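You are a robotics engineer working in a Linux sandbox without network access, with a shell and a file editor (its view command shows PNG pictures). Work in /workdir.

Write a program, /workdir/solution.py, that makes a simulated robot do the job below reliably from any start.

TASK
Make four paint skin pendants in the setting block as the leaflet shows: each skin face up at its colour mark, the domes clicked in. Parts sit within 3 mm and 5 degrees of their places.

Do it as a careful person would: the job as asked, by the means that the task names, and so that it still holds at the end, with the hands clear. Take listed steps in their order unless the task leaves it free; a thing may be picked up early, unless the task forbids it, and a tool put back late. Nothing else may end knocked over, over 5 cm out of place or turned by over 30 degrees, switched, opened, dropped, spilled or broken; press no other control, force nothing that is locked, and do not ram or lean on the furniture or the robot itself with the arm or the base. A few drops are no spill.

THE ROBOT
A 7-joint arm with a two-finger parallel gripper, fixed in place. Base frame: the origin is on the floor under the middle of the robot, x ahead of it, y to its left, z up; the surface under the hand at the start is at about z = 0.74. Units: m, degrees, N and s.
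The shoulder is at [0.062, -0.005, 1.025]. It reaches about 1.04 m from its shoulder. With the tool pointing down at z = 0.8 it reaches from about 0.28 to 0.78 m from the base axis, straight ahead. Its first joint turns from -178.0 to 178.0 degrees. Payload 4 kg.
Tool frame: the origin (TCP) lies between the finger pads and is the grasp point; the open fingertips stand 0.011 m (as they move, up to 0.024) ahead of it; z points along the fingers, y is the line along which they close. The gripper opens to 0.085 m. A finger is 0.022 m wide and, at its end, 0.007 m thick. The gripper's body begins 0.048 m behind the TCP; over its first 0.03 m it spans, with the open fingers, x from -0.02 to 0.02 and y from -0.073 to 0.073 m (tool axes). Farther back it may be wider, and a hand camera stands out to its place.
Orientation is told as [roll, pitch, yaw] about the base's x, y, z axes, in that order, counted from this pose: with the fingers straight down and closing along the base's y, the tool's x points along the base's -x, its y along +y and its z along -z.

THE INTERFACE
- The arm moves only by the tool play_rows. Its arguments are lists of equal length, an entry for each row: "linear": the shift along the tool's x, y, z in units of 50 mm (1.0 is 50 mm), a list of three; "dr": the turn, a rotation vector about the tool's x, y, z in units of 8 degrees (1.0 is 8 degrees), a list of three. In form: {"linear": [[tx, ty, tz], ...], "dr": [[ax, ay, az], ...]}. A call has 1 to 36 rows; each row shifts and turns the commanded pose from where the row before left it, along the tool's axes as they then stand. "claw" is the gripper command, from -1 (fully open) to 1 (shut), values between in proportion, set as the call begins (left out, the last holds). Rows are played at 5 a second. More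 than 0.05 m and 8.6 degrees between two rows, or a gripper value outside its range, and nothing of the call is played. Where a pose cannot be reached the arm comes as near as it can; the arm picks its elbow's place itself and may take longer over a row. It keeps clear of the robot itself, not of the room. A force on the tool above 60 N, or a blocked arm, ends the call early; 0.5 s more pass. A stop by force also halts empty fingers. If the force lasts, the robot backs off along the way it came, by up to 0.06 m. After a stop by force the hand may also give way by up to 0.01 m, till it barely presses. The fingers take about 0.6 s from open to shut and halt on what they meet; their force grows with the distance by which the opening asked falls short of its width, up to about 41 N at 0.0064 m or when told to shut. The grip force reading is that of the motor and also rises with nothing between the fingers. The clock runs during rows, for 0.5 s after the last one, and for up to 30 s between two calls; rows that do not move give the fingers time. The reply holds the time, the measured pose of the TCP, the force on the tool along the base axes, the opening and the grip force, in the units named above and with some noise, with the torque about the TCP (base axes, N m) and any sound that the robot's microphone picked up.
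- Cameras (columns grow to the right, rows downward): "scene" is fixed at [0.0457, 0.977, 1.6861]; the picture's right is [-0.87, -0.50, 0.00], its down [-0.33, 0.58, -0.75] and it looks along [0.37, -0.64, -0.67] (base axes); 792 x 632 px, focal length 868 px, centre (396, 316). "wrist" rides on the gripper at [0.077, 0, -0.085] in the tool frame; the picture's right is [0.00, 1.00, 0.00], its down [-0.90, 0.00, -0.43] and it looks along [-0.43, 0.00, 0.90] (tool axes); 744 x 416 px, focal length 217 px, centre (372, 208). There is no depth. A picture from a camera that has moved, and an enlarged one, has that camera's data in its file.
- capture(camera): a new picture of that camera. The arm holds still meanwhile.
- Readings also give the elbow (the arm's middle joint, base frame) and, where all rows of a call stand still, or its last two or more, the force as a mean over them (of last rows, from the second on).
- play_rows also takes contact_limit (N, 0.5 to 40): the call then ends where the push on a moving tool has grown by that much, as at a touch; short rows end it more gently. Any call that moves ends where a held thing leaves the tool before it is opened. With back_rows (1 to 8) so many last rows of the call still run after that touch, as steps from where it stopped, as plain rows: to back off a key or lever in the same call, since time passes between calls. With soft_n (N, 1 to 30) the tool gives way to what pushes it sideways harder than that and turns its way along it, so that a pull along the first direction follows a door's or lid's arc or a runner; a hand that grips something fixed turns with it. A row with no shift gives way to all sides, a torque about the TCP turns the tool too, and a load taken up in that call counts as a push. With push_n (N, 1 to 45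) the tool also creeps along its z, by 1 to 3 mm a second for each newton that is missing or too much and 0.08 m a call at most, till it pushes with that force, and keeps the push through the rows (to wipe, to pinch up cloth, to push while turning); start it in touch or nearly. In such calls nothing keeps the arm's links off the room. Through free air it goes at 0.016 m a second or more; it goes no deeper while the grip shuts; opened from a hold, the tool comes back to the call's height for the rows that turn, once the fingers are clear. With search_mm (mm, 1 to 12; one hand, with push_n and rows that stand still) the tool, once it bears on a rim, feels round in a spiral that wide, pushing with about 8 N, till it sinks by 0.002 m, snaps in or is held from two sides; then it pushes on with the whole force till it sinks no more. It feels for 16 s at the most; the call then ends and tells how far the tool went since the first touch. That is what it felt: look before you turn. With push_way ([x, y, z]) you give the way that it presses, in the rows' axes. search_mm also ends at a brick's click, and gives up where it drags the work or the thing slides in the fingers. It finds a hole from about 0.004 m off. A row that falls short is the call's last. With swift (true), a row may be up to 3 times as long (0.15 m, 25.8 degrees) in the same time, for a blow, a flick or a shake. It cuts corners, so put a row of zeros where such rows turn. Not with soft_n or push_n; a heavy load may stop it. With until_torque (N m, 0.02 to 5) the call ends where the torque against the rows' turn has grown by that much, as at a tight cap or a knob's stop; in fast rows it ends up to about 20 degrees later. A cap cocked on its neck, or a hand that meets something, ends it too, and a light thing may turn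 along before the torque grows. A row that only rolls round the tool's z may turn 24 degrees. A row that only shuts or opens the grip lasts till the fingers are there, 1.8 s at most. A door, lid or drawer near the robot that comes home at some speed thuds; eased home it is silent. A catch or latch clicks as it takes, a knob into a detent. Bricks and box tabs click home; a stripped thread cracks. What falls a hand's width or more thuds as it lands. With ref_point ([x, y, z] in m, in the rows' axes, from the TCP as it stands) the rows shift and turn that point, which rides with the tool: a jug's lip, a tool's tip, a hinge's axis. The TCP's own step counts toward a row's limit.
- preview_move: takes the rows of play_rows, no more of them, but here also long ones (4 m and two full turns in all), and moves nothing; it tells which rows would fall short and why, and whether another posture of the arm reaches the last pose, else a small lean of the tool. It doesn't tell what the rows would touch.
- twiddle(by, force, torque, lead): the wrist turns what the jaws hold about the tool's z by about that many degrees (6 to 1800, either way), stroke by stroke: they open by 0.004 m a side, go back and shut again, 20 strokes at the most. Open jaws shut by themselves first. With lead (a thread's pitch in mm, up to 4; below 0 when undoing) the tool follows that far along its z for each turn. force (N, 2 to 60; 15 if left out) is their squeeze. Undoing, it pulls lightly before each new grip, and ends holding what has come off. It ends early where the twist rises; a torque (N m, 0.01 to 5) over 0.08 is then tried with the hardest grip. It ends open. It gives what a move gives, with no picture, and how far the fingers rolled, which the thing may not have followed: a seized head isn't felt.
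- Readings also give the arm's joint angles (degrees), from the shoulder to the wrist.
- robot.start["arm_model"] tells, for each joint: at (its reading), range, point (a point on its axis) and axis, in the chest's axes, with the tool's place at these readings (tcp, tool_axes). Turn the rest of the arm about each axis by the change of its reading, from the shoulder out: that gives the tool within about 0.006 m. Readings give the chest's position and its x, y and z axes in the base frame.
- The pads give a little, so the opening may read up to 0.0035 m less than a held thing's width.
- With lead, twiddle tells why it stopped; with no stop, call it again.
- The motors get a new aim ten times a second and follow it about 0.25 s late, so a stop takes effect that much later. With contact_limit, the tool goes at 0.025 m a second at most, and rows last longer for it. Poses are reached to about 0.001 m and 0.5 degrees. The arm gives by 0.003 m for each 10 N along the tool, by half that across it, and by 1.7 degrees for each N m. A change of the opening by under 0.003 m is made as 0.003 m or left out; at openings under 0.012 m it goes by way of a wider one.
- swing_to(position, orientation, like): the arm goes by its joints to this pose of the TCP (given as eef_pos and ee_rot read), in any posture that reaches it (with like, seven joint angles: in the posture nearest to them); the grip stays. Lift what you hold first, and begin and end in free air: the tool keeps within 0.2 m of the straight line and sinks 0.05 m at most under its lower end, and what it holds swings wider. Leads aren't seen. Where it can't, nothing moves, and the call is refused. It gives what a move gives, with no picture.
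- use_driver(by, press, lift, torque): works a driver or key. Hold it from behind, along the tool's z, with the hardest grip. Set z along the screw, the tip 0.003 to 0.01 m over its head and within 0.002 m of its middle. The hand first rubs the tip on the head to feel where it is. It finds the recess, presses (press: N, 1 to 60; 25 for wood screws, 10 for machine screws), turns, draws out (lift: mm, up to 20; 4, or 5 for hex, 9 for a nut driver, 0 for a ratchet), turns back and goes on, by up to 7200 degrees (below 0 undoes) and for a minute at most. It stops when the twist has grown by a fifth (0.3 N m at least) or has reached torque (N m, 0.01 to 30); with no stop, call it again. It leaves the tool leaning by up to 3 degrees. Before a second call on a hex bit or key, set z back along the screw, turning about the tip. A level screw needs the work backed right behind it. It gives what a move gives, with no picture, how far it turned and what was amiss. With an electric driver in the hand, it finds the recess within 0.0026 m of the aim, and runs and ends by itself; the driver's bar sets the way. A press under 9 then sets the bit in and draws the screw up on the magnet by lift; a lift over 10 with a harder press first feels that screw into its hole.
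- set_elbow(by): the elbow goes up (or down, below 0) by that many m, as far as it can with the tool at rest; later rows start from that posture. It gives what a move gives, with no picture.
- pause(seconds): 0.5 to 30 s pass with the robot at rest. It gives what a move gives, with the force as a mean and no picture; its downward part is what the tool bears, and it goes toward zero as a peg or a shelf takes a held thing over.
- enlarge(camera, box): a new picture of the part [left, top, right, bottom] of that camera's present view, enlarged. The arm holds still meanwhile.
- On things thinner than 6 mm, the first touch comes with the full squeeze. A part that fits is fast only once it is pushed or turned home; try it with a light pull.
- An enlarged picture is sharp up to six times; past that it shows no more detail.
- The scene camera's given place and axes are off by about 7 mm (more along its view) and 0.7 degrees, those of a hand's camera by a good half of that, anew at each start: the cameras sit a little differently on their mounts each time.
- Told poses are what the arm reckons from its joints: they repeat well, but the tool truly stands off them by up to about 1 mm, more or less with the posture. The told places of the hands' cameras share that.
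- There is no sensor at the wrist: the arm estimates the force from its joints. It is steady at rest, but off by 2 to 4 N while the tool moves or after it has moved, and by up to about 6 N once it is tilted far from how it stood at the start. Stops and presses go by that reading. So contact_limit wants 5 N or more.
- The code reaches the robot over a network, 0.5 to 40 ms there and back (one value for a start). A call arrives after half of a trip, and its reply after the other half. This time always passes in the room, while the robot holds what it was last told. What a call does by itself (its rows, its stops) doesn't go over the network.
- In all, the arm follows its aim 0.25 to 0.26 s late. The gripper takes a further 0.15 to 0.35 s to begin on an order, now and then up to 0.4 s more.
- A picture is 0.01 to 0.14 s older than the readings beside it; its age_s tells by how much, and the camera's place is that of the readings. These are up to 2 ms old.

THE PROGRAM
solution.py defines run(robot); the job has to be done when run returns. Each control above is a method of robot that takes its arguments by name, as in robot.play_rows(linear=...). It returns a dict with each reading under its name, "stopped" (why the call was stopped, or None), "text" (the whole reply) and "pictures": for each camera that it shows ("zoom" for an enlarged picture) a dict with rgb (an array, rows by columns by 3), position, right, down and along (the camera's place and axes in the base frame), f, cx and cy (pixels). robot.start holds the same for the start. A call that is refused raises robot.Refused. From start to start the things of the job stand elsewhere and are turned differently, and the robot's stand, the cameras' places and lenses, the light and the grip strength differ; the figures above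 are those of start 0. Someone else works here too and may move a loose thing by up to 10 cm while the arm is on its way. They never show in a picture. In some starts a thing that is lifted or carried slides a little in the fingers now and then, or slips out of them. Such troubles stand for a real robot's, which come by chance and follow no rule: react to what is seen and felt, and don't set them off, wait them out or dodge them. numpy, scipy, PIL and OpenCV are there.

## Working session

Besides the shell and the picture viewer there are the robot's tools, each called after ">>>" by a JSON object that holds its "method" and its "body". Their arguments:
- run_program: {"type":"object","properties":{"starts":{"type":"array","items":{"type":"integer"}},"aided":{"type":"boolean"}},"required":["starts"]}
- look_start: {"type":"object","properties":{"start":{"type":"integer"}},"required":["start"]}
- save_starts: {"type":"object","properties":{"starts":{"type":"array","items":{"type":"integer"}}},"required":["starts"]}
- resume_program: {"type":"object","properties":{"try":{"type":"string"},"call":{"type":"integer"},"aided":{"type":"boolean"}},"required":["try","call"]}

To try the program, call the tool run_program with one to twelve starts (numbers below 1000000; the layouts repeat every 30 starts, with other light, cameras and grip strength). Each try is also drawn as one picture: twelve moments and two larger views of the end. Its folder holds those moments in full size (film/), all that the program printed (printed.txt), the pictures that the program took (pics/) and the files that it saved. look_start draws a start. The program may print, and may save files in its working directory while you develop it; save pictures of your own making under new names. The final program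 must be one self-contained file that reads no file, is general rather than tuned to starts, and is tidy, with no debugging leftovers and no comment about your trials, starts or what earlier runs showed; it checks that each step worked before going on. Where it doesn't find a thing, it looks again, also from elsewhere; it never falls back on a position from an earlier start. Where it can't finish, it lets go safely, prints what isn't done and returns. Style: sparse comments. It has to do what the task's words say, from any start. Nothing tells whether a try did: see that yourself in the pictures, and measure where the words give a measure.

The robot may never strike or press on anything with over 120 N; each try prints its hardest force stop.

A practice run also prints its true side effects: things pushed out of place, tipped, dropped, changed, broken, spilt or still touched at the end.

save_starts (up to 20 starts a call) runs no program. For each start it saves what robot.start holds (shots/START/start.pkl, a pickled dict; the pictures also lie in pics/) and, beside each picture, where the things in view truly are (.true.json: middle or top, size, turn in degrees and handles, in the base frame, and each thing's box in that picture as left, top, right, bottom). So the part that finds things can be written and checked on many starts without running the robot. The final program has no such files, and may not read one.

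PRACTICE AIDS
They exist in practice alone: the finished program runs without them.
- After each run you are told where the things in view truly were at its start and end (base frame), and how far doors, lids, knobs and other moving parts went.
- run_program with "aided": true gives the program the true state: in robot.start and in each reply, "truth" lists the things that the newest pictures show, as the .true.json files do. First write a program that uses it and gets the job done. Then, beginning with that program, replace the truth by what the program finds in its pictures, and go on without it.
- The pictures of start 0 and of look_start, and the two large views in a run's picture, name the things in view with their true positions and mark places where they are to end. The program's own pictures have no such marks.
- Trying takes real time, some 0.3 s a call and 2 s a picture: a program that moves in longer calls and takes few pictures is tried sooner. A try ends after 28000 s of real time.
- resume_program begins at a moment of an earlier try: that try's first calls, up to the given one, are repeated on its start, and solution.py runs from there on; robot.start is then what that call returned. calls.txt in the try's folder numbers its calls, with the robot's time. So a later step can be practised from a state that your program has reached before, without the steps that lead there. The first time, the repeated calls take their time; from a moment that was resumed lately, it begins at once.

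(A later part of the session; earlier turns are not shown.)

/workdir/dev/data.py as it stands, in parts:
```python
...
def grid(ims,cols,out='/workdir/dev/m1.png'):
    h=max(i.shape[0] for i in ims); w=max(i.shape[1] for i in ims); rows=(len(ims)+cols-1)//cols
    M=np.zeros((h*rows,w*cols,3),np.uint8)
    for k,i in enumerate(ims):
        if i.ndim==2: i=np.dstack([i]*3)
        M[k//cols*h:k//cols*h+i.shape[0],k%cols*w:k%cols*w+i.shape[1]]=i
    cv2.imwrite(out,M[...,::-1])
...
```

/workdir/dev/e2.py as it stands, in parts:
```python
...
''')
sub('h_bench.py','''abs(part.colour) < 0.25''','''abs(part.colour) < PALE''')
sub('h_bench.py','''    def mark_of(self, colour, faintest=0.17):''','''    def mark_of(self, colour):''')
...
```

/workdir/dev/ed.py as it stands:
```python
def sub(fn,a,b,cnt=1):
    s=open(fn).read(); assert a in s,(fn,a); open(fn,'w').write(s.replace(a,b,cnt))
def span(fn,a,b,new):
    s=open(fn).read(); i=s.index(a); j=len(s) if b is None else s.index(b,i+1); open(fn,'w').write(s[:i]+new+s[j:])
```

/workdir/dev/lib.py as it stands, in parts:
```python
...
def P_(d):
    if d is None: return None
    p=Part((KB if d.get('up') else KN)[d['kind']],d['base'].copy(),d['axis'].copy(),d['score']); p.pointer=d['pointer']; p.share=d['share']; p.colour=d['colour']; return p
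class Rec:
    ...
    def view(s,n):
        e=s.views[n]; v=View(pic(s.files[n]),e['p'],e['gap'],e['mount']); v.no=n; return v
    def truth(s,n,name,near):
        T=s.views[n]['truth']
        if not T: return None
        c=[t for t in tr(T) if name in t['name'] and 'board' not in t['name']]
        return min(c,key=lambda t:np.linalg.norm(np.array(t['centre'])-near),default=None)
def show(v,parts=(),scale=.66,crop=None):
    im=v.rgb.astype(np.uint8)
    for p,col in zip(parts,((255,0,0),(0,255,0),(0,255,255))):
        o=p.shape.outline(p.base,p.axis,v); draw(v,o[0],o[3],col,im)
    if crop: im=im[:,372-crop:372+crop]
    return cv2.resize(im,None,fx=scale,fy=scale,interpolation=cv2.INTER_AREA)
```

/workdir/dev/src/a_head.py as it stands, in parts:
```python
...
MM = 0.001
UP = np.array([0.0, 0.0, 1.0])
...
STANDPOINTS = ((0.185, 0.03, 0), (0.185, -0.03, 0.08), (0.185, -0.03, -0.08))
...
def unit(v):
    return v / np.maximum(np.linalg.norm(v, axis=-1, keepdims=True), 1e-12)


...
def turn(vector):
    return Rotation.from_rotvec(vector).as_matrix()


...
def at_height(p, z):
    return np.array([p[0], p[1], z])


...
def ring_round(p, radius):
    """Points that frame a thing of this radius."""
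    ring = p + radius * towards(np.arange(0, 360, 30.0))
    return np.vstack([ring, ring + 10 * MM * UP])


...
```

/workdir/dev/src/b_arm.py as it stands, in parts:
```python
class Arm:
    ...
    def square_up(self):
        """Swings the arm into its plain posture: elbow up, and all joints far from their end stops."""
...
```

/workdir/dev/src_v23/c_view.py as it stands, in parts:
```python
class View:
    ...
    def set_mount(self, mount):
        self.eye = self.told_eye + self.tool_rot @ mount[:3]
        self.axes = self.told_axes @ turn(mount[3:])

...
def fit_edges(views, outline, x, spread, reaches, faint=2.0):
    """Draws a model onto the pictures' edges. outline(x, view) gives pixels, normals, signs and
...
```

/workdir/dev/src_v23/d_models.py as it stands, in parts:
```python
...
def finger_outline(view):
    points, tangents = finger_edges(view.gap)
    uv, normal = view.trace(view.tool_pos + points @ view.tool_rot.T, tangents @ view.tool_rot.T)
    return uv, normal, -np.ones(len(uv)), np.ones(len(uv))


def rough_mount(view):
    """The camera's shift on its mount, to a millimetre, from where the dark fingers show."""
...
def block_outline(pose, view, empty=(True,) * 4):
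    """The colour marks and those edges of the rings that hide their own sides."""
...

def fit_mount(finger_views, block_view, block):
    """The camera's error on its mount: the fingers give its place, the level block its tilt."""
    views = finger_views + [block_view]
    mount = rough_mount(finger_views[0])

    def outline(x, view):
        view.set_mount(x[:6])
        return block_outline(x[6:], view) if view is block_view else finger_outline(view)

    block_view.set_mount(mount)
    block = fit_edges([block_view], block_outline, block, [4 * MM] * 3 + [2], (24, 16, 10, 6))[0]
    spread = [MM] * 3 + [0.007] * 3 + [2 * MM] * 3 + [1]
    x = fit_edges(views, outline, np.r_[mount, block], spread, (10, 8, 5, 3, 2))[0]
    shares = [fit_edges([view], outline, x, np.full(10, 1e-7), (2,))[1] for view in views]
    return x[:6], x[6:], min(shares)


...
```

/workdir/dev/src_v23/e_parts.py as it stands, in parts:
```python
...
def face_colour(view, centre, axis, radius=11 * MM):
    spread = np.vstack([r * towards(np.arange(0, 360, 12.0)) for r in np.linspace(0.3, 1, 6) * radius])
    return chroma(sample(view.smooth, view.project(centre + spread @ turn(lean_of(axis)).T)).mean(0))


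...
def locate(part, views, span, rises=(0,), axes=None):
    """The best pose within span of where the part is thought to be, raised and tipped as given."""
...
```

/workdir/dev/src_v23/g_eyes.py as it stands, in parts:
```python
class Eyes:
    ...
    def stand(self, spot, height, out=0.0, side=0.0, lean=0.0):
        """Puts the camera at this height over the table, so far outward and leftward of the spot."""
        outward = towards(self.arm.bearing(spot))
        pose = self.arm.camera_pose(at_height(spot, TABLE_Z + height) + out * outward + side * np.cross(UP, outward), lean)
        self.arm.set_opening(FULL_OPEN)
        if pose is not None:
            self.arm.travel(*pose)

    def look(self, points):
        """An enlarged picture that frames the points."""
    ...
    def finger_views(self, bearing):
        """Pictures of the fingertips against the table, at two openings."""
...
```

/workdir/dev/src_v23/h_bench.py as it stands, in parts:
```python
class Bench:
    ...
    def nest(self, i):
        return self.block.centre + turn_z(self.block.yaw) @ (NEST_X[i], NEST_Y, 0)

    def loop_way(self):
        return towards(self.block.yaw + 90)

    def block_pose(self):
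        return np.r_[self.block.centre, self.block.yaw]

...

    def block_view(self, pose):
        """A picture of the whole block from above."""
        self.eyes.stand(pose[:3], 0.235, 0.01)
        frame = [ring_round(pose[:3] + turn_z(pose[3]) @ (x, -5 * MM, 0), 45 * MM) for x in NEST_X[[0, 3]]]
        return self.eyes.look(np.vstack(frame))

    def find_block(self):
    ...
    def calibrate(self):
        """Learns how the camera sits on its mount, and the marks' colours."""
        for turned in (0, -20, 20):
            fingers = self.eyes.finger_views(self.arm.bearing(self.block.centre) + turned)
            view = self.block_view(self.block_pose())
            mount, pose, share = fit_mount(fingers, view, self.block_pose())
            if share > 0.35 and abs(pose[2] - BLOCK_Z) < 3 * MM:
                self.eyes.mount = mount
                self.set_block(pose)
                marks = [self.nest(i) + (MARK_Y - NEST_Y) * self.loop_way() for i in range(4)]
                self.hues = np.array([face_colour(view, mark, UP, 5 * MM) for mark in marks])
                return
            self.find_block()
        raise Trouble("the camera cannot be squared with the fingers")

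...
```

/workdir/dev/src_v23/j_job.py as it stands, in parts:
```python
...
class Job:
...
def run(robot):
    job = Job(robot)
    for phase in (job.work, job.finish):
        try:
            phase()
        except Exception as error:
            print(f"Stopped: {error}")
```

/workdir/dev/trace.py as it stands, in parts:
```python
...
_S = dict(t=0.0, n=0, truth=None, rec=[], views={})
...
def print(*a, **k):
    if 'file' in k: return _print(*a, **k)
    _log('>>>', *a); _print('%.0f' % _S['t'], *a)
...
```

```bash
cd /workdir/dev; for r in "113 150 300" "113 440 620"; do set -- $r; echo == $1; awk -v A=$2 -v B=$3 '{n=substr($2,2)+0; if(n>=A&&n<=B) print}' ../runs/029_start$1/trace.txt | grep -v "  check_held" | cut -c1-150; done
```

```text
== 113
 168.2 #153 identify [678.5  10.2] -> skin [678.6   9.6 756.3] tilt 1.1 sc 0.46 sh 0.83 hue -35 0.43
 181.5 #162 identify [623.  392.2] -> tray [622.9 393.3 748.3] tilt 0.4 sc 0.76 sh 0.78 ptr 12.1
 181.5 #162 plan_grip tray lean 0 slant 0 spin -65 h 4.2
 190.0 #166   grip tray [622.6 394.1 748.3] tilt 0.2 sc 0.78 sh 0.97 ptr 12.1 d [-0.3  0.8  0. ] dt 0.2
 196.7 #172 check_held base [ 0.4  0.1 27. ] axis [0.  0.1] gap 34.8 ptr -42.5
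 196.7 #172 free_places [550.  369.2 739.5]
 203.2 #174    ! stopped in row 17:  [550.  369.6 766.3] [-1.9, -0.2, 1.2] 0.0348
 203.2 #174 let_go at [550.  369.2 739.3] spin -114 lean 0.1
 216.9 #186 identify [550.  369.2] -> tray [549.4 367.4 737.8] tilt 1.2 sc 0.76 sh 0.80 ptr -33.6
 216.9 #186 plan_grip tray lean 0 slant 0 spin -67 h 4.2
 225.5 #190   grip tray [548.6 369.  737.9] tilt 0.8 sc 0.79 sh 0.74 ptr -33.6 d [-0.8  1.5  0.2] dt 0.8
 232.5 #196 check_held base [-0.3  0.2 26.1] axis [0.9 0.8] gap 35.6 ptr 3.5
 236.8 #199 see_block True nest 0 [696.3 243.7 763.5] yaw -167.3
 236.8 #200 check_held base [-0.2  0.2 26.1] axis [1.  0.6] gap 35.6 ptr 3.6
 236.8 #200 bring seat [696.3 243.7 763.5]
 242.9 #202    ! stopped in row 20:  [697.3 243.6 790.1] [-2.0, 1.0, 1.7] 0.0356
 243.9 #203 let_go at [696.9 243.3 764. ] spin -95 lean 1.1
 251.9 #209 see_block True nest 0 [696.1 243.1 763.1] yaw -167.2
 258.4 #218   review tray [696.  241.9 763.1] tilt 0.3 sc 0.75 sh 0.68  d [-0.1 -1.2 -0. ] dt 0.3
 258.4 #218   review tray [697.  241.5 763.6] tilt 3.5 sc 0.76 sh 0.79  d [ 0.9 -1.6  0.5] dt 3.5
 258.4 #218 review loop -0.5
 258.4 #218 >>> Pendant 1, tray: the tray sits askew.
 258.4 #218 take_step =========== 0 [0, 0, 0, 0]
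 258.4 #218 plan_grip tray lean 3 slant 0 spin -119 h 4.2
 266.2 #222   grip tray [697.1 242.9 763.6] tilt 3.0 sc 0.75 sh 0.78 ptr -77.7 d [ 0.1  1.4 -0. ] dt 0.6
 272.8 #228 check_held base [ 0.   0.2 27.2] axis [0.9 0.1] gap 34.8 ptr -19.1
 272.8 #228 free_places [694.  145.2 739.1]
 279.1 #230    ! stopped in row 17:  [694.9 145.8 766.3] [-1.8, 1.2, 3.0] 0.0348
 279.1 #230 let_go at [694.7 145.3 739.1] spin -90 lean 0.8
 292.2 #242 identify [694.  145.2] -> tray [693.6 143.6 738.4] tilt 1.6 sc 0.74 sh 0.81 ptr -56.7
 292.2 #242 plan_grip tray lean 0 slant 0 spin -66 h 4.2
 300.2 #246   grip tray [694.2 145.  738.5] tilt 0.3 sc 0.80 sh 0.92 ptr -56.7 d [0.6 1.4 0.2] dt 0.3
 307.0 #252 check_held base [ 0.   0.1 26.8] axis [0.3 0.1] gap 35.2 ptr 5.7
 311.0 #255 see_block True nest 0 [696.7 243.9 763.7] yaw -167.2
 311.0 #256 check_held base [ 0.1  0.1 26.8] axis [ 0.5 -0. ] gap 35.2 ptr 5.6
 311.0 #256 bring seat [696.7 243.9 763.7]
 317.3 #258    ! stopped in row 23:  [697.1 244.1 789.8] [-0.9, 0.3, 1.3] 0.0352
 318.3 #259 let_go at [697.3 243.8 763.1] spin -93 lean 0.7
 326.6 #265 see_block True nest 0 [695.9 242.9 763.1] yaw -167.2
 333.3 #274   review tray [697.1 242.6 763.3] tilt 0.4 sc 0.75 sh 0.79  d [ 1.2 -0.3  0.2] dt 0.4
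 333.3 #274   review tray [697.  242.6 763.5] tilt 0.4 sc 0.76 sh 0.76  d [ 1.1 -0.3  0.4] dt 0.4
 333.3 #274 review loop -0.8
 333.3 #274 take_step =========== 0 [1, 0, 0, 0]
 344.8 #283 identify [713.  425.2] -> tray [714.3 426.1 748. ] tilt 1.0 sc 0.75 sh 0.77 ptr -19.8
 344.8 #283 plan_grip tray lean 16 slant 16 spin -3 h 4.2
 351.6 #287   grip tray [714.3 426.6 748.1] tilt 0.3 sc 0.69 sh 0.90 ptr -19.8 d [-0.   0.4  0.1] dt 0.3
 358.5 #293 check_held base [-2.6  0.2 29.8] axis [15.7 -0.3] gap 34.8 ptr 49.8
 358.5 #293 free_places [550.  369.2 739.1]
 367.0 #295    ! stopped in row 18:  [551.1 363.5 765.7] [-0.8, 0.0, 1.1] 0.0348
 367.0 #295 let_go at [549.8 369.1 736.3] spin 66 lean 16.1
== 113
 581.5 #440    ! stopped in row 21:  [583.1 218.4 790.3] [-0.7, -0.1, 1.8] 0.0356
 582.5 #441 let_go at [583.3 217.9 763.1] spin -99 lean 0.9
 590.8 #447 see_block True nest 2 [583.  217.5 763. ] yaw -167.1
 597.3 #456   review tray [582.4 216.7 762.8] tilt 0.2 sc 0.72 sh 0.61  d [-0.6 -0.8 -0.2] dt 0.2
 597.3 #456   review tray [583.  216.9 763.3] tilt 1.7 sc 0.72 sh 0.74  d [-0.  -0.6  0.4] dt 1.7
 597.3 #456 review loop -0.2
 597.3 #456 take_step =========== 2 [1, 1, 1, 0]
 607.2 #465 identify [643.5 532.2] -> tray [646.9 537.2 747.9] tilt 1.0 sc 0.76 sh 0.80 ptr 25.3
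 607.2 #465 plan_grip tray lean 16 slant 16 spin 2 h 4.2
 613.8 #469   grip tray [647.  537.4 748. ] tilt 0.1 sc 0.68 sh 0.97 ptr 25.3 d [0.1 0.2 0.1] dt 0.1
 622.1 #475 check_held base [-1.3  0.2 27.6] axis [15.8  0.3] gap 34.8 ptr 19.9
 622.1 #475 free_places [534.  449.2 739. ]
 629.8 #477    ! stopped in row 17:  [535.3 443.3 765.7] [-1.7, 1.8, 2.0] 0.0348
 629.8 #477 let_go at [534.2 449.6 738.8] spin 59 lean 16.0
 642.3 #489 identify [534.  449.2] -> tray [533.1 448.3 737.9] tilt 1.7 sc 0.74 sh 0.80 ptr 84.1
 642.3 #489 plan_grip tray lean 0 slant 0 spin 39 h 4.2
 649.2 #493   grip tray [534.4 448.  737.9] tilt 0.3 sc 0.62 sh 0.72 ptr 84.1 d [ 1.3 -0.3  0.1] dt 0.3
 656.2 #499 check_held base [ 1.   0.1 26. ] axis [ 0.2 -0.9] gap 35.6 ptr -2.7
 663.6 #502 see_block True nest 3 [526.9 205.6 763. ] yaw -167.1
 663.6 #503 check_held base [ 1.   0.1 26.1] axis [ 0.1 -0.9] gap 35.6 ptr -2.7
 663.6 #503 bring seat [526.9 205.6 763. ]
 669.1 #505    ! stopped in row 19:  [526.9 206.4 790.2] [-2.7, 0.4, 3.0] 0.0356
 670.1 #506 let_go at [527.3 205.5 764.1] spin -104 lean 0.8
 678.3 #512 see_block True nest 3 [526.2 204.9 762.9] yaw -167.0
 686.3 #521   review tray [527.3 204.9 763. ] tilt 0.2 sc 0.71 sh 0.69  d [ 1.2 -0.   0.1] dt 0.2
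 686.3 #521   review tray [526.1 204.5 762.8] tilt 6.4 sc 0.72 sh 0.69  d [-0.  -0.4 -0.1] dt 6.4
 686.3 #521 review loop 1.9
 686.3 #521 >>> Pendant 4, tray: the tray sits askew.
 686.3 #521 take_step =========== 3 [1, 1, 1, 0]
 686.3 #521 plan_grip tray lean 6 slant 0 spin -92 h 5.4
 693.3 #525   grip tray [525.4 206.4 763. ] tilt 6.7 sc 0.76 sh 0.68 ptr -75.1 d [-0.7  1.9  0.2] dt 0.3
 700.6 #531 check_held base [ 0.8 -0.5 28.3] axis [0.3 5.7] gap 35.2 ptr 10.4
 700.6 #531 free_places [438.  209.2 738.9]
 706.6 #533    ! stopped in row 16:  [440.  209.4 767.7] [0.3, 0.2, -0.5] 0.0352
 706.6 #533 let_go at [437.9 208.  739.5] spin -106 lean 5.9
 721.2 #545 identify [438.  209.2] -> tray [436.8 206.8 738.3] tilt 1.7 sc 0.70 sh 0.78 ptr -86.4
 721.2 #545 plan_grip tray lean 0 slant 0 spin -112 h 4.2
 729.9 #549   grip tray [437.6 209.3 738.4] tilt 0.6 sc 0.82 sh 0.75 ptr -86.4 d [0.8 2.5 0.2] dt 0.6
 736.7 #555 check_held base [ 0.3  0.2 28. ] axis [0.7 0.1] gap 35.2 ptr 5.3
 741.3 #558 see_block True nest 3 [526.5 205.7 763.1] yaw -167.1
 741.3 #559 check_held base [ 0.2  0.2 28.1] axis [0.9 0.2] gap 35.2 ptr 5.5
 741.3 #559 bring seat [526.5 205.7 763.1]
 747.7 #561    ! stopped in row 22:  [526.6 206.3 790.5] [-1.4, -0.1, 0.6] 0.0352
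 748.7 #562 let_go at [526.9 205.6 762.4] spin -96 lean 0.9
 757.1 #568 see_block True nest 3 [526.1 204.9 762.8] yaw -167.0
 763.7 #577   review tray [527.1 204.1 763.3] tilt 0.2 sc 0.71 sh 0.75  d [ 1.  -0.8  0.5] dt 0.2
 763.7 #577   review tray [526.4 203.9 762.3] tilt 1.4 sc 0.71 sh 0.75  d [ 0.3 -1.  -0.5] dt 1.4
 763.7 #577 review loop -1.5
 763.7 #577 take_step =========== 3 [1, 1, 1, 1]
 763.7 #577 plan_grip skin lean 0 slant 0 spin -1 h -2.0
 769.7 #581   grip skin [678.9   9.6 756.1] tilt 0.2 sc 0.53 sh 0.70 hue -35 0.43 d [ 0.3  0.  -0.2] dt 0.2
 776.7 #587 check_held base [-0.   0.  21.7] axis [ 2.3 -0.7] gap 29.2 
 782.5 #590 see_block True nest 0 [696.6 243.4 762.2] yaw -167.0
 782.5 #591   bring tray [697.5 242.3 762.4] tilt 0.2 sc 0.67 sh 0.87  d [ 1.  -1.   0.2] dt 0.2
 782.5 #592 check_held base [-0.   0.  21.7] axis [ 2.2 -0.7] gap 29.2 
 782.5 #592 bring seat [697.5 242.3 765.6]
 788.5 #594    ! stopped in row 17:  [698.2 241.3 797.2] [0.3, 0.1, 1.4] 0.0292
 789.5 #595 let_go at [697.9 242.  775.5] spin 82 lean 2.3
 797.6 #601 see_block True nest 0 [696.  243.  762.9] yaw -167.1
 805.6 #610   review tray [696.4 242.3 762.8] tilt 0.1 sc 0.75 sh 0.72  d [ 0.4 -0.7 -0.1] dt 0.1
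 805.6 #610   review tray [696.4 242.  762.4] tilt 1.8 sc 0.75 sh 0.76  d [ 0.4 -1.  -0.5] dt 1.8
 805.6 #610 review loop -0.4
 805.6 #610 askew None
 805.6 #610 take_step =========== 0 [2, 1, 1, 1]
 805.6 #610 plan_grip skin lean 0 slant 0 spin -2 h -2.0
 812.4 #614   grip skin [616.1 -54.4 756.2] tilt 0.4 sc 0.51 sh 0.78 hue -145 0.52 d [ 0.3  0.1 -0.2] dt 0.4
 819.4 #620 check_held base [-0.  -0.2 21.8] axis [0.4 0.3] gap 28.8 
 819.4 #620 free_places [615.9 -54.5 756.3]
```

```bash
cd /workdir/dev; grep -h "calibrate\|find_block" ../runs/029_*/trace.txt | cut -c1-170; head -30 ../runs/029_start113/trace.txt | cut -c1-170; cat lib.py
```

```text
  35.6 #23 find_block [550.4 187.4 761.3 171.9]
  44.3 #33 calibrate [ 2.5  1.8 -2.6] [-0.1 -0.   0. ] [552.8 186.9 763.9 171.8] hues [ -34.3 -146.6   20.8  135. ]
  36.9 #23 find_block [ 631.3  149.9  761.3 -168.9]
  47.2 #33 calibrate [ 1.7 -2.4 -2.7] [-0.2 -0.1  0.2] [ 631.5  152.9  764.2 -169.1] hues [ -34.3 -148.1   22.2  135.8]
  14.1 #8 find_block [ 650.2  144.   768.6 -172.7]
  22.4 #18 calibrate [-1.3  0.7  5.1] [-0.3  0.1 -0.1] [ 648.2  142.7  763.8 -172.6] hues [ -36.2 -147.1   22.2  137. ]
  14.5 #8 find_block [ 613.4  230.1  769.3 -167. ]
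  23.8 #18 calibrate [-4.  -2.   5.9] [0.  0.1 0.1] [ 609.   230.2  763.5 -167. ] hues [ -45.2 -146.9   22.1  142.4]
  21.4 #14 find_block [545.2 303.1 759.9 163.9]
  29.0 #24 calibrate [ 2.2 -3.2 -4.6] [-0.2  0.1  0.1] [544.7 306.1 764.3 163.8] hues [ -37.7 -147.3   21.8  139.9]
  21.7 #14 find_block [543.1 251.4 765.4 -66.2]
  29.6 #24 calibrate [-2.5  0.2  1.3] [ 0.  -0.1 -0.2] [541.  251.  764.1 -66. ] hues [ -34.  -147.7   22.3  134.2]
  12.3 #8 find_block [ 412.1 -464.4  766.5  139.4]
  20.7 #18 calibrate [-3.5  1.8  2.1] [-0.3  0.1  0. ] [ 407.4 -462.   764.7  139.4] hues [ -39.5 -147.3   22.6  140.8]
  21.7 #14 find_block [520.9 150.4 771.8  20.1]
  29.4 #24 calibrate [-4.3  5.5  7.8] [-0.1 -0.2 -0.2] [517.7 144.4 764.2  20.2] hues [ -38.9 -148.1   21.6  138.4]
  16.5 #11 find_block [613.   94.4 766.    9.3]
  24.7 #21 calibrate [0.3 2.9 1.8] [-0.2 -0.1 -0. ] [613.4  91.6 764.5   9.2] hues [ -46.5 -153.1   30.6  138.4]
  22.0 #14 find_block [623.4 149.8 763.9  81.2]
  30.8 #24 calibrate [-4.3  2.5 -0.3] [-0.3  0.1 -0.2] [618.4 145.9 764.1  81.4] hues [ -38.5 -148.8   23.1  134.5]
  14.7 #8 find_block [ 620.6  243.4  765.5 -178.9]
  22.8 #18 calibrate [-1.7  0.3  1.3] [-0.3 -0.  -0.4] [ 617.8  242.3  764.6 -178.6] hues [ -43.1 -146.7   21.4  142.7]
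  13.7 #8 find_block [613.6 187.5 765.7 -98.3]
  22.1 #18 calibrate [-1.6 -0.7  1.4] [ 0.  -0.2  0.2] [611.8 187.4 764.1 -98.6] hues [ -45.6 -147.4   22.5  140.6]
   7.2 #1 square_up [52.2, 13.4, 0.7, 92.2, -0.1, 74.4, 0.9] from [50.8, 14.8, -1.1, 81.0, 0.3, 84.2, 128.2]
  14.5 #8 find_block [ 613.4  230.1  769.3 -167. ]
  23.8 #18 calibrate [-4.  -2.   5.9] [0.  0.1 0.1] [ 609.   230.2  763.5 -167. ] hues [ -45.2 -146.9   22.1  142.4]
  88.9 #81 search_boards 12 spots, boards [[146.0, 192.0], [146.0, 252.0]]
  97.1 #90 identify [ 660.4 -206.4] -> dome [ 659.4 -206.2  746.8] tilt 39.6 sc 0.46 sh 0.80 
 106.5 #99 identify [ 577.  -187.8] -> dome [ 578.2 -189.1  745.5] tilt 27.8 sc 0.42 sh 0.80 
 116.1 #108 identify [ 577.3 -118.2] -> dome [ 579.8 -119.2  747.5] tilt 35.3 sc 0.42 sh 0.80 
 126.1 #117 identify [615.5 -54.3] -> skin [615.9 -54.5 756.3] tilt 1.4 sc 0.47 sh 0.80 hue -145 0.52
 136.4 #126 identify [612.5   7.7] -> skin [614.3   7.2 757.1] tilt 1.5 sc 0.43 sh 0.82 hue 138 0.38
 147.5 #135 identify [680.5 -52.3] -> skin [681.5 -52.4 757.3] tilt 1.5 sc 0.47 sh 0.78 hue 25 0.61
 157.6 #144 identify [ 682.  -114.8] -> dome [ 683.6 -115.2  748.7] tilt 0.7 sc 0.67 sh 0.81 
 168.2 #153 identify [678.5  10.2] -> skin [678.6   9.6 756.3] tilt 1.1 sc 0.46 sh 0.83 hue -35 0.43
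 181.5 #162 identify [623.  392.2] -> tray [622.9 393.3 748.3] tilt 0.4 sc 0.76 sh 0.78 ptr 12.1
 181.5 #162 plan_grip tray lean 0 slant 0 spin -65 h 4.2
 190.0 #166   grip tray [622.6 394.1 748.3] tilt 0.2 sc 0.78 sh 0.97 ptr 12.1 d [-0.3  0.8  0. ] dt 0.2
 196.7 #172   check_held tray [622.8 394.1 775.2] tilt 0.2 sc 0.68 sh 0.93 ptr 12.1 d [ 0.1 -0.2 -0.2] dt 0.1
 196.7 #172   check_held tray [622.7 394.1 775. ] tilt 0.3 sc 0.63 sh 0.91 ptr 12.1 d [-0.  -0.1 -0.3] dt 0.1
 196.7 #172   check_held tray [623.  393.9 775.5] tilt 0.7 sc 0.71 sh 0.93 ptr 12.1 d [ 0.3 -0.3  0.1] dt 0.7
 196.7 #172 check_held base [ 0.4  0.1 27. ] axis [0.  0.1] gap 34.8 ptr -42.5
 196.7 #172 free_places [550.  369.2 739.5]
 203.2 #174    ! stopped in row 17:  [550.  369.6 766.3] [-1.9, -0.2, 1.2] 0.0348
 203.2 #174 let_go at [550.  369.2 739.3] spin -114 lean 0.1
 216.9 #186 identify [550.  369.2] -> tray [549.4 367.4 737.8] tilt 1.2 sc 0.76 sh 0.80 ptr -33.6
 216.9 #186 plan_grip tray lean 0 slant 0 spin -67 h 4.2
 225.5 #190   grip tray [548.6 369.  737.9] tilt 0.8 sc 0.79 sh 0.74 ptr -33.6 d [-0.8  1.5  0.2] dt 0.8
 232.5 #196   check_held tray [548.2 368.9 775.3] tilt 1.2 sc 0.64 sh 0.80 ptr -33.6 d [ 0.1 -0.3  0.1] dt 0.3
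 232.5 #196   check_held tray [548.1 368.9 775.2] tilt 1.3 sc 0.58 sh 0.77 ptr -33.6 d [ 0.1 -0.3  0. ] dt 0.5
 232.5 #196   check_held tray [549.1 368.5 776.4] tilt 0.9 sc 0.69 sh 0.90 ptr -33.6 d [ 1.1 -0.7  1.2] dt 1.2
 232.5 #196 check_held base [-0.3  0.2 26.1] axis [0.9 0.8] gap 35.6 ptr 3.5
 236.8 #199 see_block True nest 0 [696.3 243.7 763.5] yaw -167.3
import sys; sys.path.insert(0,'/workdir/dev')
from data import *
import pickle,time
for _f in sorted(glob.glob('/workdir/dev/src/*.py')): exec(compile(open(_f).read(),_f,'exec'))
np.set_printoptions(linewidth=200,suppress=True,precision=2)
def mkview(e,mount=np.zeros(6)): return View(pic(e),np.array(e['p']),e['gap'],mount)
def tr(T): return T['things'] if isinstance(T,dict) else T
RUNS=sorted(glob.glob('/workdir/runs/01[01]_*'))
def draw(v,uv,w=None,col=(255,0,0),im=None):
    im=v.rgb.astype(np.uint8) if im is None else im
    for i,p in enumerate(uv):
        if w is None or w[i]>0: cv2.circle(im,tuple(np.round((p-.5)*8).astype(int).tolist()),8,col,-1,cv2.LINE_AA,3)
    return im
KN={k.name:k for k in KINDS}; KB={'tray':TRAY_BACK,'skin':SKIN_BACK,'dome':DOME_BACK}
def P_(d):
    if d is None: return None
    p=Part((KB if d.get('up') else KN)[d['kind']],d['base'].copy(),d['axis'].copy(),d['score']); p.pointer=d['pointer']; p.share=d['share']; p.colour=d['colour']; return p
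class Rec:
    def __init__(s,run):
        s.run=run if run.startswith('/') else '/workdir/runs/'+run
        d=pickle.load(open(s.run+'/rec.pkl','rb')); s.rec=d['rec']; s.views=d['views']; s.files=picfiles(s.run)
    def view(s,n):
        e=s.views[n]; v=View(pic(s.files[n]),e['p'],e['gap'],e['mount']); v.no=n; return v
    def truth(s,n,name,near):
        T=s.views[n]['truth']
        if not T: return None
        c=[t for t in tr(T) if name in t['name'] and 'board' not in t['name']]
        return min(c,key=lambda t:np.linalg.norm(np.array(t['centre'])-near),default=None)
def show(v,parts=(),scale=.66,crop=None):
    im=v.rgb.astype(np.uint8)
    for p,col in zip(parts,((255,0,0),(0,255,0),(0,255,255))):
        o=p.shape.outline(p.base,p.axis,v); draw(v,o[0],o[3],col,im)
    if crop: im=im[:,372-crop:372+crop]
    return cv2.resize(im,None,fx=scale,fy=scale,interpolation=cv2.INTER_AREA)
```

```bash
cd /workdir/dev; cat > t20.py <<'EOF'
from lib import *
R=Rec('029_start113')
ims=[]
for r in R.rec:
    if r['who']=='review' and r['views'][-1] in (218,521) and r['axes'] is None:
        p=P_(r['result'])
        for n in r['views']:
            ims.append(show(R.view(n),[p],scale=.9,crop=230))
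        print(r['views'],p.base*1e3,R.truth(r['views'][-1],'tray',p.base))
grid(ims,3)
EOF
python t20.py
```

```text
[212, 215, 218] [696.03 241.89 763.07] {'name': 'pendant tray', 'centre': [0.698, 0.238, 0.77], 'size': [0.036, 0.044, 0.01], 'yaw': -167.0, 'tilt': 2, 'foot_top_z': [0.764, 0.775]}
[515, 518, 521] [527.32 204.89 762.99] {'name': 'pendant tray', 'centre': [0.529, 0.202, 0.769], 'size': [0.036, 0.044, 0.01], 'yaw': -167.0, 'tilt': 0, 'foot_top_z': [0.764, 0.773]}
```

View /workdir/dev/m1.png

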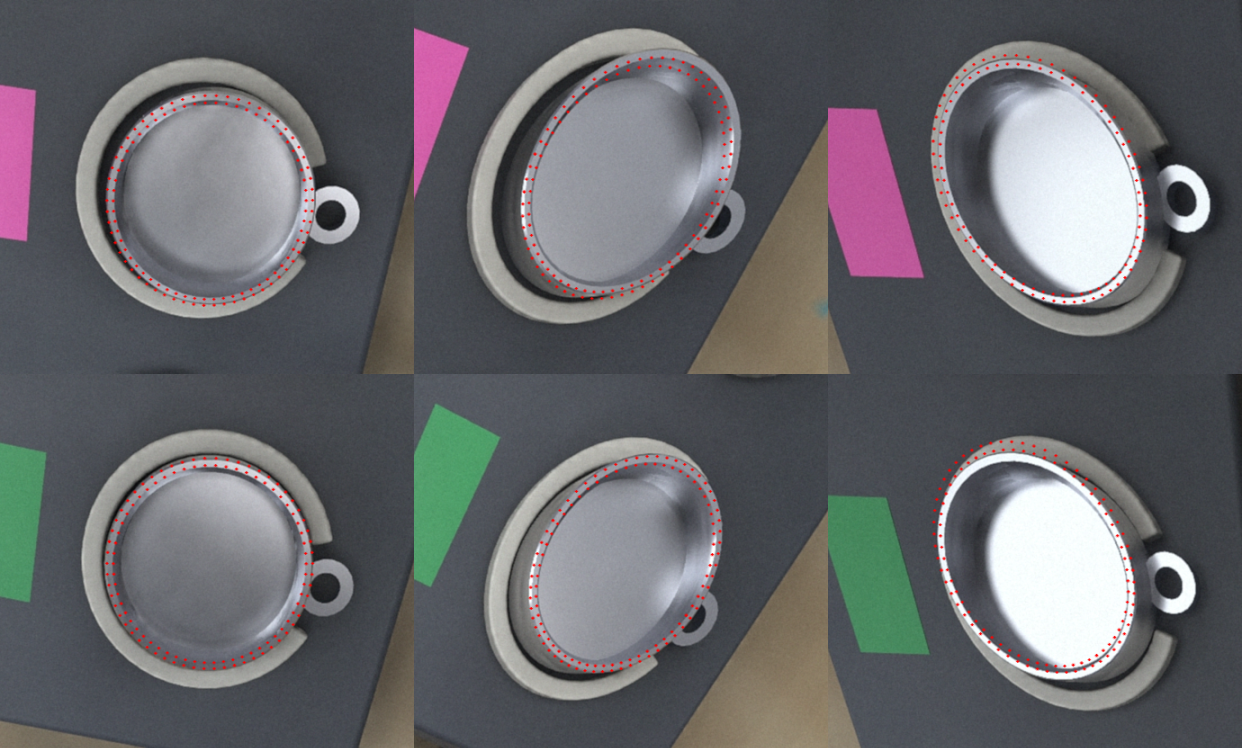

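```bash
cd /workdir/dev; cat > t21.py <<'EOF'
from lib import *
from multiprocessing import Pool
def one(run):
    R=Rec(run); out=[]
    for r in R.rec:
        if r['who']=='review' and r['axes'] is None:
            p=P_(r['result']); vs=[R.view(n) for n in r['views']]
            q=[locate(p,[v],3*MM) for v in vs]
            if min(x.share for x in q)<.7: continue
            lat=unit(at_height(vs[2].eye-vs[1].eye,0)); o=np.cross(lat,UP); B=np.linalg.norm(vs[2].eye-vs[1].eye)
            d=q[2].base-q[1].base; e=q[0].base-(q[1].base+q[2].base)/2
            out.append([d@o*1e3,d@lat*1e3,e@o*1e3,e@lat*1e3])
    out=np.array(out)
    return '%s n %d mean %s sd %s'%(run[-12:],len(out),np.median(out,0),out.std(0))
with Pool(6) as P:
    for s in P.map(one,sorted(glob.glob('/workdir/runs/02[89]_*'))): print(s)
EOF
nproc; time python t21.py
```

```text
2
028_start100 n 11 mean [ 0.36  0.07 -0.02 -0.08] sd [0.14 0.17 0.17 0.18]
028_start101 n 11 mean [-1.18 -0.   -0.03 -0.04] sd [0.2  0.21 0.12 0.16]
028_start102 n 11 mean [ 0.52  0.09 -0.02 -0.01] sd [0.15 0.21 0.15 0.17]
028_start103 n 10 mean [-0.39 -0.07  0.15 -0.01] sd [0.12 0.21 0.08 0.11]
028_start104 n 11 mean [-0.11 -0.11 -0.11 -0.08] sd [0.14 0.14 0.11 0.14]
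028_start105 n 12 mean [ 0.26 -0.38  0.09  0.06] sd [0.11 0.14 0.09 0.13]
028_start106 n 12 mean [0.15 0.01 0.03 0.12] sd [0.13 0.15 0.1  0.13]
028_start107 n 8 mean [-0.06 -0.19  0.02 -0.19] sd [0.2  0.13 0.1  0.09]
028_start108 n 10 mean [0.24 0.04 0.03 0.1 ] sd [0.2  0.17 0.11 0.15]
028_start109 n 11 mean [ 0.12  0.01 -0.02 -0.09] sd [0.18 0.19 0.19 0.1 ]
/028_start90 n 11 mean [-0.24 -0.06 -0.03 -0.07] sd [0.11 0.21 0.17 0.13]
/028_start99 n 12 mean [ 0.12 -0.15  0.04 -0.  ] sd [0.18 0.19 0.12 0.12]
029_start110 n 12 mean [ 0.48 -0.06  0.03 -0.03] sd [0.17 0.24 0.11 0.15]
029_start111 n 11 mean [ 0.8  -0.07  0.12  0.1 ] sd [0.15 0.2  0.23 0.15]
029_start112 n 12 mean [-0.11 -0.22 -0.04  0.12] sd [0.18 0.18 0.16 0.14]
029_start113 n 10 mean [ 1.13 -0.21 -0.02 -0.01] sd [0.2  0.5  0.22 0.12]
029_start114 n 9 mean [-0.25 -0.12  0.03 -0.26] sd [0.16 0.15 0.13 0.1 ]
029_start115 n 8 mean [ 0.34  0.12 -0.02  0.11] sd [0.11 0.13 0.07 0.14]
029_start116 n 12 mean [-0.37 -0.08  0.04 -0.1 ] sd [0.12 0.19 0.1  0.1 ]
029_start117 n 12 mean [-0.34 -0.12  0.11  0.21] sd [0.2  0.14 0.13 0.18]
029_start118 n 11 mean [ 0.5  -0.03  0.06  0.17] sd [0.15 0.18 0.15 0.13]
029_start119 n 11 mean [-0.26 -0.01  0.08  0.09] sd [0.19 0.15 0.14 0.12]
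029_start120 n 11 mean [-0.27 -0.03  0.1  -0.13] sd [0.19 0.16 0.13 0.16]
029_start121 n 11 mean [-0.31 -0.09  0.06 -0.11] sd [0.1  0.21 0.14 0.11]
real	0m33.364s
user	1m4.227s
sys	0m1.465s
```

```bash
cd /workdir/dev; cat > e41.py <<'EOF'
from ed import *
span('d_models.py', 'def fit_mount(', None, '''def fit_mount(finger_views, block_views, block):
    """The camera's error on its mount: the fingers give its place, the block from several sides its turn."""
    mount = rough_mount(finger_views[0])

    def outline(x, view):
        view.set_mount(x[:6])
        return block_outline(x[6:], view) if view in block_views else finger_outline(view)

    block_views[0].set_mount(mount)
    block = fit_edges(block_views[:1], block_outline, block, [4 * MM] * 3 + [2], (24, 16, 10, 6))[0]
    spread = [MM] * 3 + [0.007] * 3 + [2 * MM] * 3 + [1]
    x = fit_edges(finger_views + block_views, outline, np.r_[mount, block], spread, (10, 8, 5, 3, 2))[0]
    shares = [fit_edges([view], outline, x, np.full(10, 1e-7), (2,))[1] for view in finger_views + block_views[:1]]
    return x[:6], x[6:], min(shares)
''')
sub('h_bench.py', '''    def block_view(self, pose):
        """A picture of the whole block from above."""
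        self.eyes.stand(pose[:3], 0.235, 0.01)''', '''    def block_view(self, pose, side=0.0):
        """A picture of the whole block from above."""
        self.eyes.stand(pose[:3], 0.235, 0.01, side)''')
sub('h_bench.py', '''            view = self.block_view(self.block_pose())
            mount, pose, share = fit_mount(fingers, view, self.block_pose())''', '''            views = [self.block_view(self.block_pose(), side) for side in (0, 0.1, -0.1)]
            mount, pose, share = fit_mount(fingers, views, self.block_pose())''')
sub('h_bench.py', "face_colour(view, mark, UP, 5 * MM) for mark", "face_colour(views[0], mark, UP, 5 * MM) for mark")
EOF
cd src; PYTHONPATH=.. python ../e41.py; cd ..; tail -5 src/d_models.py; cat > cal.py <<'EOF'

_fm = fit_mount
def fit_mount(f, b, block):
    r = _fm(f, b, block)
    _S['rec'].append(dict(who='mount', f=[v.no for v in f], b=[v.no for v in b], block=block, result=r))
    return r
def _cw(s):
    s.arm.square_up(); s.bench.find_block(); s.bench.calibrate()
    for i in (0, 3):
        vs = []
        for sp in STANDPOINTS:
            s.eyes.stand(s.bench.nest(i), *sp)
            vs.append(s.eyes.look(ring_round(s.bench.nest(i) - 8 * MM * s.bench.loop_way(), 45 * MM)).no)
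        _S['rec'].append(dict(who='check', views=vs, i=i))
    s.stage = [5] * 4
Job.work = _cw
EOF
./build.sh trace.py cal.py
```

```text
    block = fit_edges(block_views[:1], block_outline, block, [4 * MM] * 3 + [2], (24, 16, 10, 6))[0]
    spread = [MM] * 3 + [0.007] * 3 + [2 * MM] * 3 + [1]
    x = fit_edges(finger_views + block_views, outline, np.r_[mount, block], spread, (10, 8, 5, 3, 2))[0]
    shares = [fit_edges([view], outline, x, np.full(10, 1e-7), (2,))[1] for view in finger_views + block_views[:1]]
    return x[:6], x[6:], min(shares)
1688 /workdir/solution.py
```

>>> {"method": "run_program", "body": {"starts": [101,113,111,102,117,118], "aided": true}}

```text
start 101: the program crashed; ended at 0 s after 0 calls; force stops 0; side effects: none; picture: runs/030_start101/film.png
truly, at the start (base frame, m): setting block middle [0.414, -0.428, 0.753], turned -39.0 degrees; pendant tray middle [0.505, -0.246, 0.753], turned 173.0 degrees; pink paint skin disc middle [0.314, -0.587, 0.76], turned -135.0 degrees; pendant tray middle [0.695, -0.222, 0.754], turned -176.0 degrees; blue paint skin disc middle [0.224, -0.585, 0.76], turned -135.0 degrees; pendant tray middle [0.583, -0.381, 0.751], turned 38.0 degrees; orange paint skin disc middle [0.27, -0.631, 0.76], turned -135.0 degrees; pendant tray middle [0.642, -0.164, 0.754], turned 1.0 degrees; green paint skin disc middle [0.268, -0.541, 0.76], turned -135.0 degrees; clear dome middle [0.179, -0.629, 0.755], turned -135.0 degrees; clear dome middle [0.148, -0.665, 0.755], turned 26.0 degrees; clear dome middle [0.225, -0.675, 0.755], turned -135.0 degrees; clear dome middle [0.16, -0.728, 0.755], turned 155.0 degrees; paint skin board middle [0.229, -0.629, 0.749], turned -135.0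 degrees
truly, at the end (base frame, m): setting block middle [0.414, -0.428, 0.753], turned -39.0 degrees; pendant tray middle [0.505, -0.246, 0.753], turned 173.0 degrees; pink paint skin disc middle [0.314, -0.587, 0.76], turned -135.0 degrees; pendant tray middle [0.695, -0.222, 0.754], turned -176.0 degrees; blue paint skin disc middle [0.224, -0.585, 0.76], turned -135.0 degrees; pendant tray middle [0.583, -0.381, 0.751], turned 38.0 degrees; orange paint skin disc middle [0.27, -0.631, 0.76], turned -135.0 degrees; pendant tray middle [0.642, -0.164, 0.754], turned 1.0 degrees; green paint skin disc middle [0.268, -0.541, 0.76], turned -135.0 degrees; clear dome middle [0.179, -0.629, 0.755], turned -135.0 degrees; clear dome middle [0.148, -0.665, 0.755], turned 26.0 degrees; clear dome middle [0.225, -0.675, 0.755], turned -135.0 degrees; clear dome middle [0.16, -0.728, 0.755], turned 155.0 degrees; paint skin board middle [0.229, -0.629, 0.749], turned -135.0 degrees
Traceback (most recent call last):
  File "solution.py", line 438, in <module>
    TRAY = Kind("tray", 17.85, 8.3, rings=(17.55, 16.46))
           ^^^^
NameError: name 'Kind' is not defined

start 113: the program crashed; ended at 0 s after 0 calls; force stops 0; side effects: none; picture: runs/030_start113/film.png
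truly, at the start (base frame, m): setting block middle [0.61, 0.233, 0.753], turned -167.0 degrees; pendant tray middle [0.628, 0.395, 0.754], turned -78.0 degrees; pink paint skin disc middle [0.68, 0.01, 0.76], turned -88.0 degrees; pendant tray middle [0.651, 0.54, 0.754], turned -65.0 degrees; blue paint skin disc middle [0.618, -0.054, 0.76], turned -88.0 degrees; pendant tray middle [0.719, 0.426, 0.754], turned -110.0 degrees; orange paint skin disc middle [0.683, -0.052, 0.76], turned -88.0 degrees; pendant tray middle [0.608, 0.451, 0.754], turned 21.0 degrees; green paint skin disc middle [0.615, 0.008, 0.76], turned -88.0 degrees; clear dome middle [0.578, -0.119, 0.753], turned -78.0 degrees; clear dome middle [0.577, -0.189, 0.752], turned 170.0 degrees; clear dome middle [0.685, -0.115, 0.755], turned -88.0 degrees; clear dome middle [0.661, -0.21, 0.754], turned 115.0 degrees
truly, at the end (base frame, m): setting block middle [0.61, 0.233, 0.753], turned -167.0 degrees; pendant tray middle [0.628, 0.395, 0.754], turned -78.0 degrees; pink paint skin disc middle [0.68, 0.01, 0.76], turned -88.0 degrees; pendant tray middle [0.651, 0.54, 0.754], turned -65.0 degrees; blue paint skin disc middle [0.618, -0.054, 0.76], turned -88.0 degrees; pendant tray middle [0.719, 0.426, 0.754], turned -110.0 degrees; orange paint skin disc middle [0.683, -0.052, 0.76], turned -88.0 degrees; pendant tray middle [0.608, 0.451, 0.754], turned 21.0 degrees; green paint skin disc middle [0.615, 0.008, 0.76], turned -88.0 degrees; clear dome middle [0.578, -0.119, 0.753], turned -78.0 degrees; clear dome middle [0.577, -0.189, 0.752], turned 170.0 degrees; clear dome middle [0.685, -0.115, 0.755], turned -88.0 degrees; clear dome middle [0.661, -0.21, 0.754], turned 115.0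 degrees
Traceback (most recent call last):
  File "solution.py", line 438, in <module>
    TRAY = Kind("tray", 17.85, 8.3, rings=(17.55, 16.46))
           ^^^^
NameError: name 'Kind' is not defined

start 111: the program crashed; ended at 0 s after 0 calls; force stops 0; side effects: none; picture: runs/030_start111/film.png
truly, at the start (base frame, m): setting block middle [0.632, 0.154, 0.753], turned -169.0 degrees; pendant tray middle [0.637, 0.316, 0.754], turned 167.0 degrees; pink paint skin disc middle [0.687, -0.043, 0.76], turned -90.0 degrees; pendant tray middle [0.601, 0.396, 0.754], turned -92.0 degrees; blue paint skin disc middle [0.622, -0.105, 0.76], turned -90.0 degrees; pendant tray middle [0.638, 0.46, 0.752], turned -154.0 degrees; orange paint skin disc middle [0.687, -0.105, 0.76], turned -90.0 degrees; pendant tray middle [0.698, 0.294, 0.754], turned 146.0 degrees; green paint skin disc middle [0.622, -0.043, 0.76], turned -90.0 degrees; clear dome middle [0.591, -0.17, 0.755], turned -163.0 degrees; clear dome middle [0.578, -0.248, 0.753], turned -19.0 degrees; clear dome middle [0.674, -0.155, 0.755], turned -68.0 degrees; clear dome middle [0.68, -0.253, 0.755], turned 53.0 degrees
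truly, at the end (base frame, m): setting block middle [0.632, 0.154, 0.753], turned -169.0 degrees; pendant tray middle [0.637, 0.316, 0.754], turned 167.0 degrees; pink paint skin disc middle [0.687, -0.043, 0.76], turned -90.0 degrees; pendant tray middle [0.601, 0.396, 0.754], turned -92.0 degrees; blue paint skin disc middle [0.622, -0.105, 0.76], turned -90.0 degrees; pendant tray middle [0.638, 0.46, 0.752], turned -154.0 degrees; orange paint skin disc middle [0.687, -0.105, 0.76], turned -90.0 degrees; pendant tray middle [0.698, 0.294, 0.754], turned 146.0 degrees; green paint skin disc middle [0.622, -0.043, 0.76], turned -90.0 degrees; clear dome middle [0.591, -0.17, 0.755], turned -163.0 degrees; clear dome middle [0.578, -0.248, 0.753], turned -19.0 degrees; clear dome middle [0.674, -0.155, 0.755], turned -68.0 degrees; clear dome middle [0.68, -0.253, 0.755], turned 53.0 degrees
Traceback (most recent call last):
  File "solution.py", line 438, in <module>
    TRAY = Kind("tray", 17.85, 8.3, rings=(17.55, 16.46))
           ^^^^
NameError: name 'Kind' is not defined

start 102: the program crashed; ended at 0 s after 0 calls; force stops 0; side effects: none; picture: runs/030_start102/film.png
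truly, at the start (base frame, m): setting block middle [0.618, 0.153, 0.753], turned -128.0 degrees; pendant tray middle [0.604, 0.396, 0.754], turned 30.0 degrees; pink paint skin disc middle [0.688, -0.039, 0.76], turned -93.0 degrees; pendant tray middle [0.586, 0.47, 0.754], turned 91.0 degrees; blue paint skin disc middle [0.62, -0.098, 0.76], turned -93.0 degrees; pendant tray middle [0.721, 0.333, 0.754], turned 150.0 degrees; orange paint skin disc middle [0.685, -0.101, 0.76], turned -93.0 degrees; pendant tray middle [0.707, 0.47, 0.754], turned 179.0 degrees; green paint skin disc middle [0.624, -0.036, 0.76], turned -93.0 degrees; clear dome middle [0.575, -0.128, 0.753], turned 167.0 degrees; clear dome middle [0.614, -0.222, 0.755], turned -93.0 degrees; clear dome middle [0.733, -0.114, 0.753], turned -84.0 degrees; clear dome middle [0.721, -0.234, 0.755], turned 57.0 degrees; pendant tray board middle [0.659, 0.398, 0.744], turned -89.0 degrees
truly, at the end (base frame, m): setting block middle [0.618, 0.153, 0.753], turned -128.0 degrees; pendant tray middle [0.604, 0.396, 0.754], turned 30.0 degrees; pink paint skin disc middle [0.688, -0.039, 0.76], turned -93.0 degrees; pendant tray middle [0.586, 0.47, 0.754], turned 91.0 degrees; blue paint skin disc middle [0.62, -0.098, 0.76], turned -93.0 degrees; pendant tray middle [0.721, 0.333, 0.754], turned 150.0 degrees; orange paint skin disc middle [0.685, -0.101, 0.76], turned -93.0 degrees; pendant tray middle [0.707, 0.47, 0.754], turned 179.0 degrees; green paint skin disc middle [0.624, -0.036, 0.76], turned -93.0 degrees; clear dome middle [0.575, -0.128, 0.753], turned 167.0 degrees; clear dome middle [0.614, -0.222, 0.755], turned -93.0 degrees; clear dome middle [0.733, -0.114, 0.753],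 turned -84.0 degrees; clear dome middle [0.721, -0.234, 0.755], turned 57.0 degrees; pendant tray board middle [0.659, 0.398, 0.744], turned -89.0 degrees
Traceback (most recent call last):
  File "solution.py", line 438, in <module>
    TRAY = Kind("tray", 17.85, 8.3, rings=(17.55, 16.46))
           ^^^^
NameError: name 'Kind' is not defined

start 117: the program crashed; ended at 0 s after 0 calls; force stops 0; side effects: none; picture: runs/030_start117/film.png
truly, at the start (base frame, m): setting block middle [0.518, 0.142, 0.753], turned 20.0 degrees; pendant tray middle [0.563, 0.323, 0.754], turned -145.0 degrees; pink paint skin disc middle [0.587, -0.093, 0.76], turned -90.0 degrees; pendant tray middle [0.472, 0.382, 0.754], turned 81.0 degrees; blue paint skin disc middle [0.522, -0.155, 0.76], turned -90.0 degrees; pendant tray middle [0.636, 0.423, 0.745], turned -91.0 degrees; orange paint skin disc middle [0.587, -0.155, 0.76], turned -90.0 degrees; pendant tray middle [0.511, 0.292, 0.754], turned 19.0 degrees; green paint skin disc middle [0.522, -0.093, 0.76], turned -90.0 degrees; clear dome middle [0.478, -0.223, 0.752], turned 34.0 degrees; clear dome middle [0.522, -0.279, 0.755], turned -90.0 degrees; clear dome middle [0.634, -0.2, 0.754], turned 82.0 degrees; clear dome middle [0.581, -0.314, 0.753], turned 18.0 degrees; paint skin board middle [0.557, -0.183, 0.749], turned -90.0 degrees
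truly, at the end (base frame, m): setting block middle [0.518, 0.142, 0.753], turned 20.0 degrees; pendant tray middle [0.563, 0.323, 0.754], turned -145.0 degrees; pink paint skin disc middle [0.587, -0.093, 0.76], turned -90.0 degrees; pendant tray middle [0.472, 0.382, 0.754], turned 81.0 degrees; blue paint skin disc middle [0.522, -0.155, 0.76], turned -90.0 degrees; pendant tray middle [0.636, 0.423, 0.745], turned -91.0 degrees; orange paint skin disc middle [0.587, -0.155, 0.76], turned -90.0 degrees; pendant tray middle [0.511, 0.292, 0.754], turned 19.0 degrees; green paint skin disc middle [0.522, -0.093, 0.76], turned -90.0 degrees; clear dome middle [0.478, -0.223, 0.752], turned 34.0 degrees; clear dome middle [0.522, -0.279, 0.755], turned -90.0 degrees; clear dome middle [0.634, -0.2, 0.754], turned 82.0 degrees; clear dome middle [0.581, -0.314, 0.753], turned 18.0 degrees; paint skin board middle [0.557, -0.183, 0.749], turned -90.0 degrees
Traceback (most recent call last):
  File "solution.py", line 438, in <module>
    TRAY = Kind("tray", 17.85, 8.3, rings=(17.55, 16.46))
           ^^^^
NameError: name 'Kind' is not defined

start 118: the program crashed; ended at 0 s after 0 calls; force stops 0; side effects: none; picture: runs/030_start118/film.png
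truly, at the start (base frame, m): setting block middle [0.614, 0.092, 0.753], turned 9.0 degrees; pendant tray middle [0.548, 0.332, 0.754], turned 7.0 degrees; pink paint skin disc middle [0.637, -0.043, 0.76], turned -90.0 degrees; pendant tray middle [0.585, 0.412, 0.754], turned -6.0 degrees; blue paint skin disc middle [0.572, -0.105, 0.76], turned -90.0 degrees; pendant tray middle [0.641, 0.381, 0.754], turned -120.0 degrees; orange paint skin disc middle [0.637, -0.105, 0.76], turned -90.0 degrees; pendant tray middle [0.685, 0.47, 0.754], turned 5.0 degrees; green paint skin disc middle [0.572, -0.043, 0.76], turned -90.0 degrees; clear dome middle [0.572, -0.168, 0.755], turned -90.0 degrees; clear dome middle [0.591, -0.223, 0.755], turned 20.0 degrees; clear dome middle [0.62, -0.15, 0.755], turned 13.0 degrees; clear dome middle [0.684, -0.243, 0.753], turned -101.0 degrees; pendant tray board middle [0.609, 0.398, 0.744], turned -104.0 degrees
truly, at the end (base frame, m): setting block middle [0.614, 0.092, 0.753], turned 9.0 degrees; pendant tray middle [0.548, 0.332, 0.754], turned 7.0 degrees; pink paint skin disc middle [0.637, -0.043, 0.76], turned -90.0 degrees; pendant tray middle [0.585, 0.412, 0.754], turned -6.0 degrees; blue paint skin disc middle [0.572, -0.105, 0.76], turned -90.0 degrees; pendant tray middle [0.641, 0.381, 0.754], turned -120.0 degrees; orange paint skin disc middle [0.637, -0.105, 0.76], turned -90.0 degrees; pendant tray middle [0.685, 0.47, 0.754], turned 5.0 degrees; green paint skin disc middle [0.572, -0.043, 0.76], turned -90.0 degrees; clear dome middle [0.572, -0.168, 0.755], turned -90.0 degrees; clear dome middle [0.591, -0.223, 0.755], turned 20.0 degrees; clear dome middle [0.62, -0.15, 0.755], turned 13.0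 degrees; clear dome middle [0.684, -0.243, 0.753], turned -101.0 degrees; pendant tray board middle [0.609, 0.398, 0.744], turned -104.0 degrees
Traceback (most recent call last):
  File "solution.py", line 438, in <module>
    TRAY = Kind("tray", 17.85, 8.3, rings=(17.55, 16.46))
           ^^^^
NameError: name 'Kind' is not defined
```

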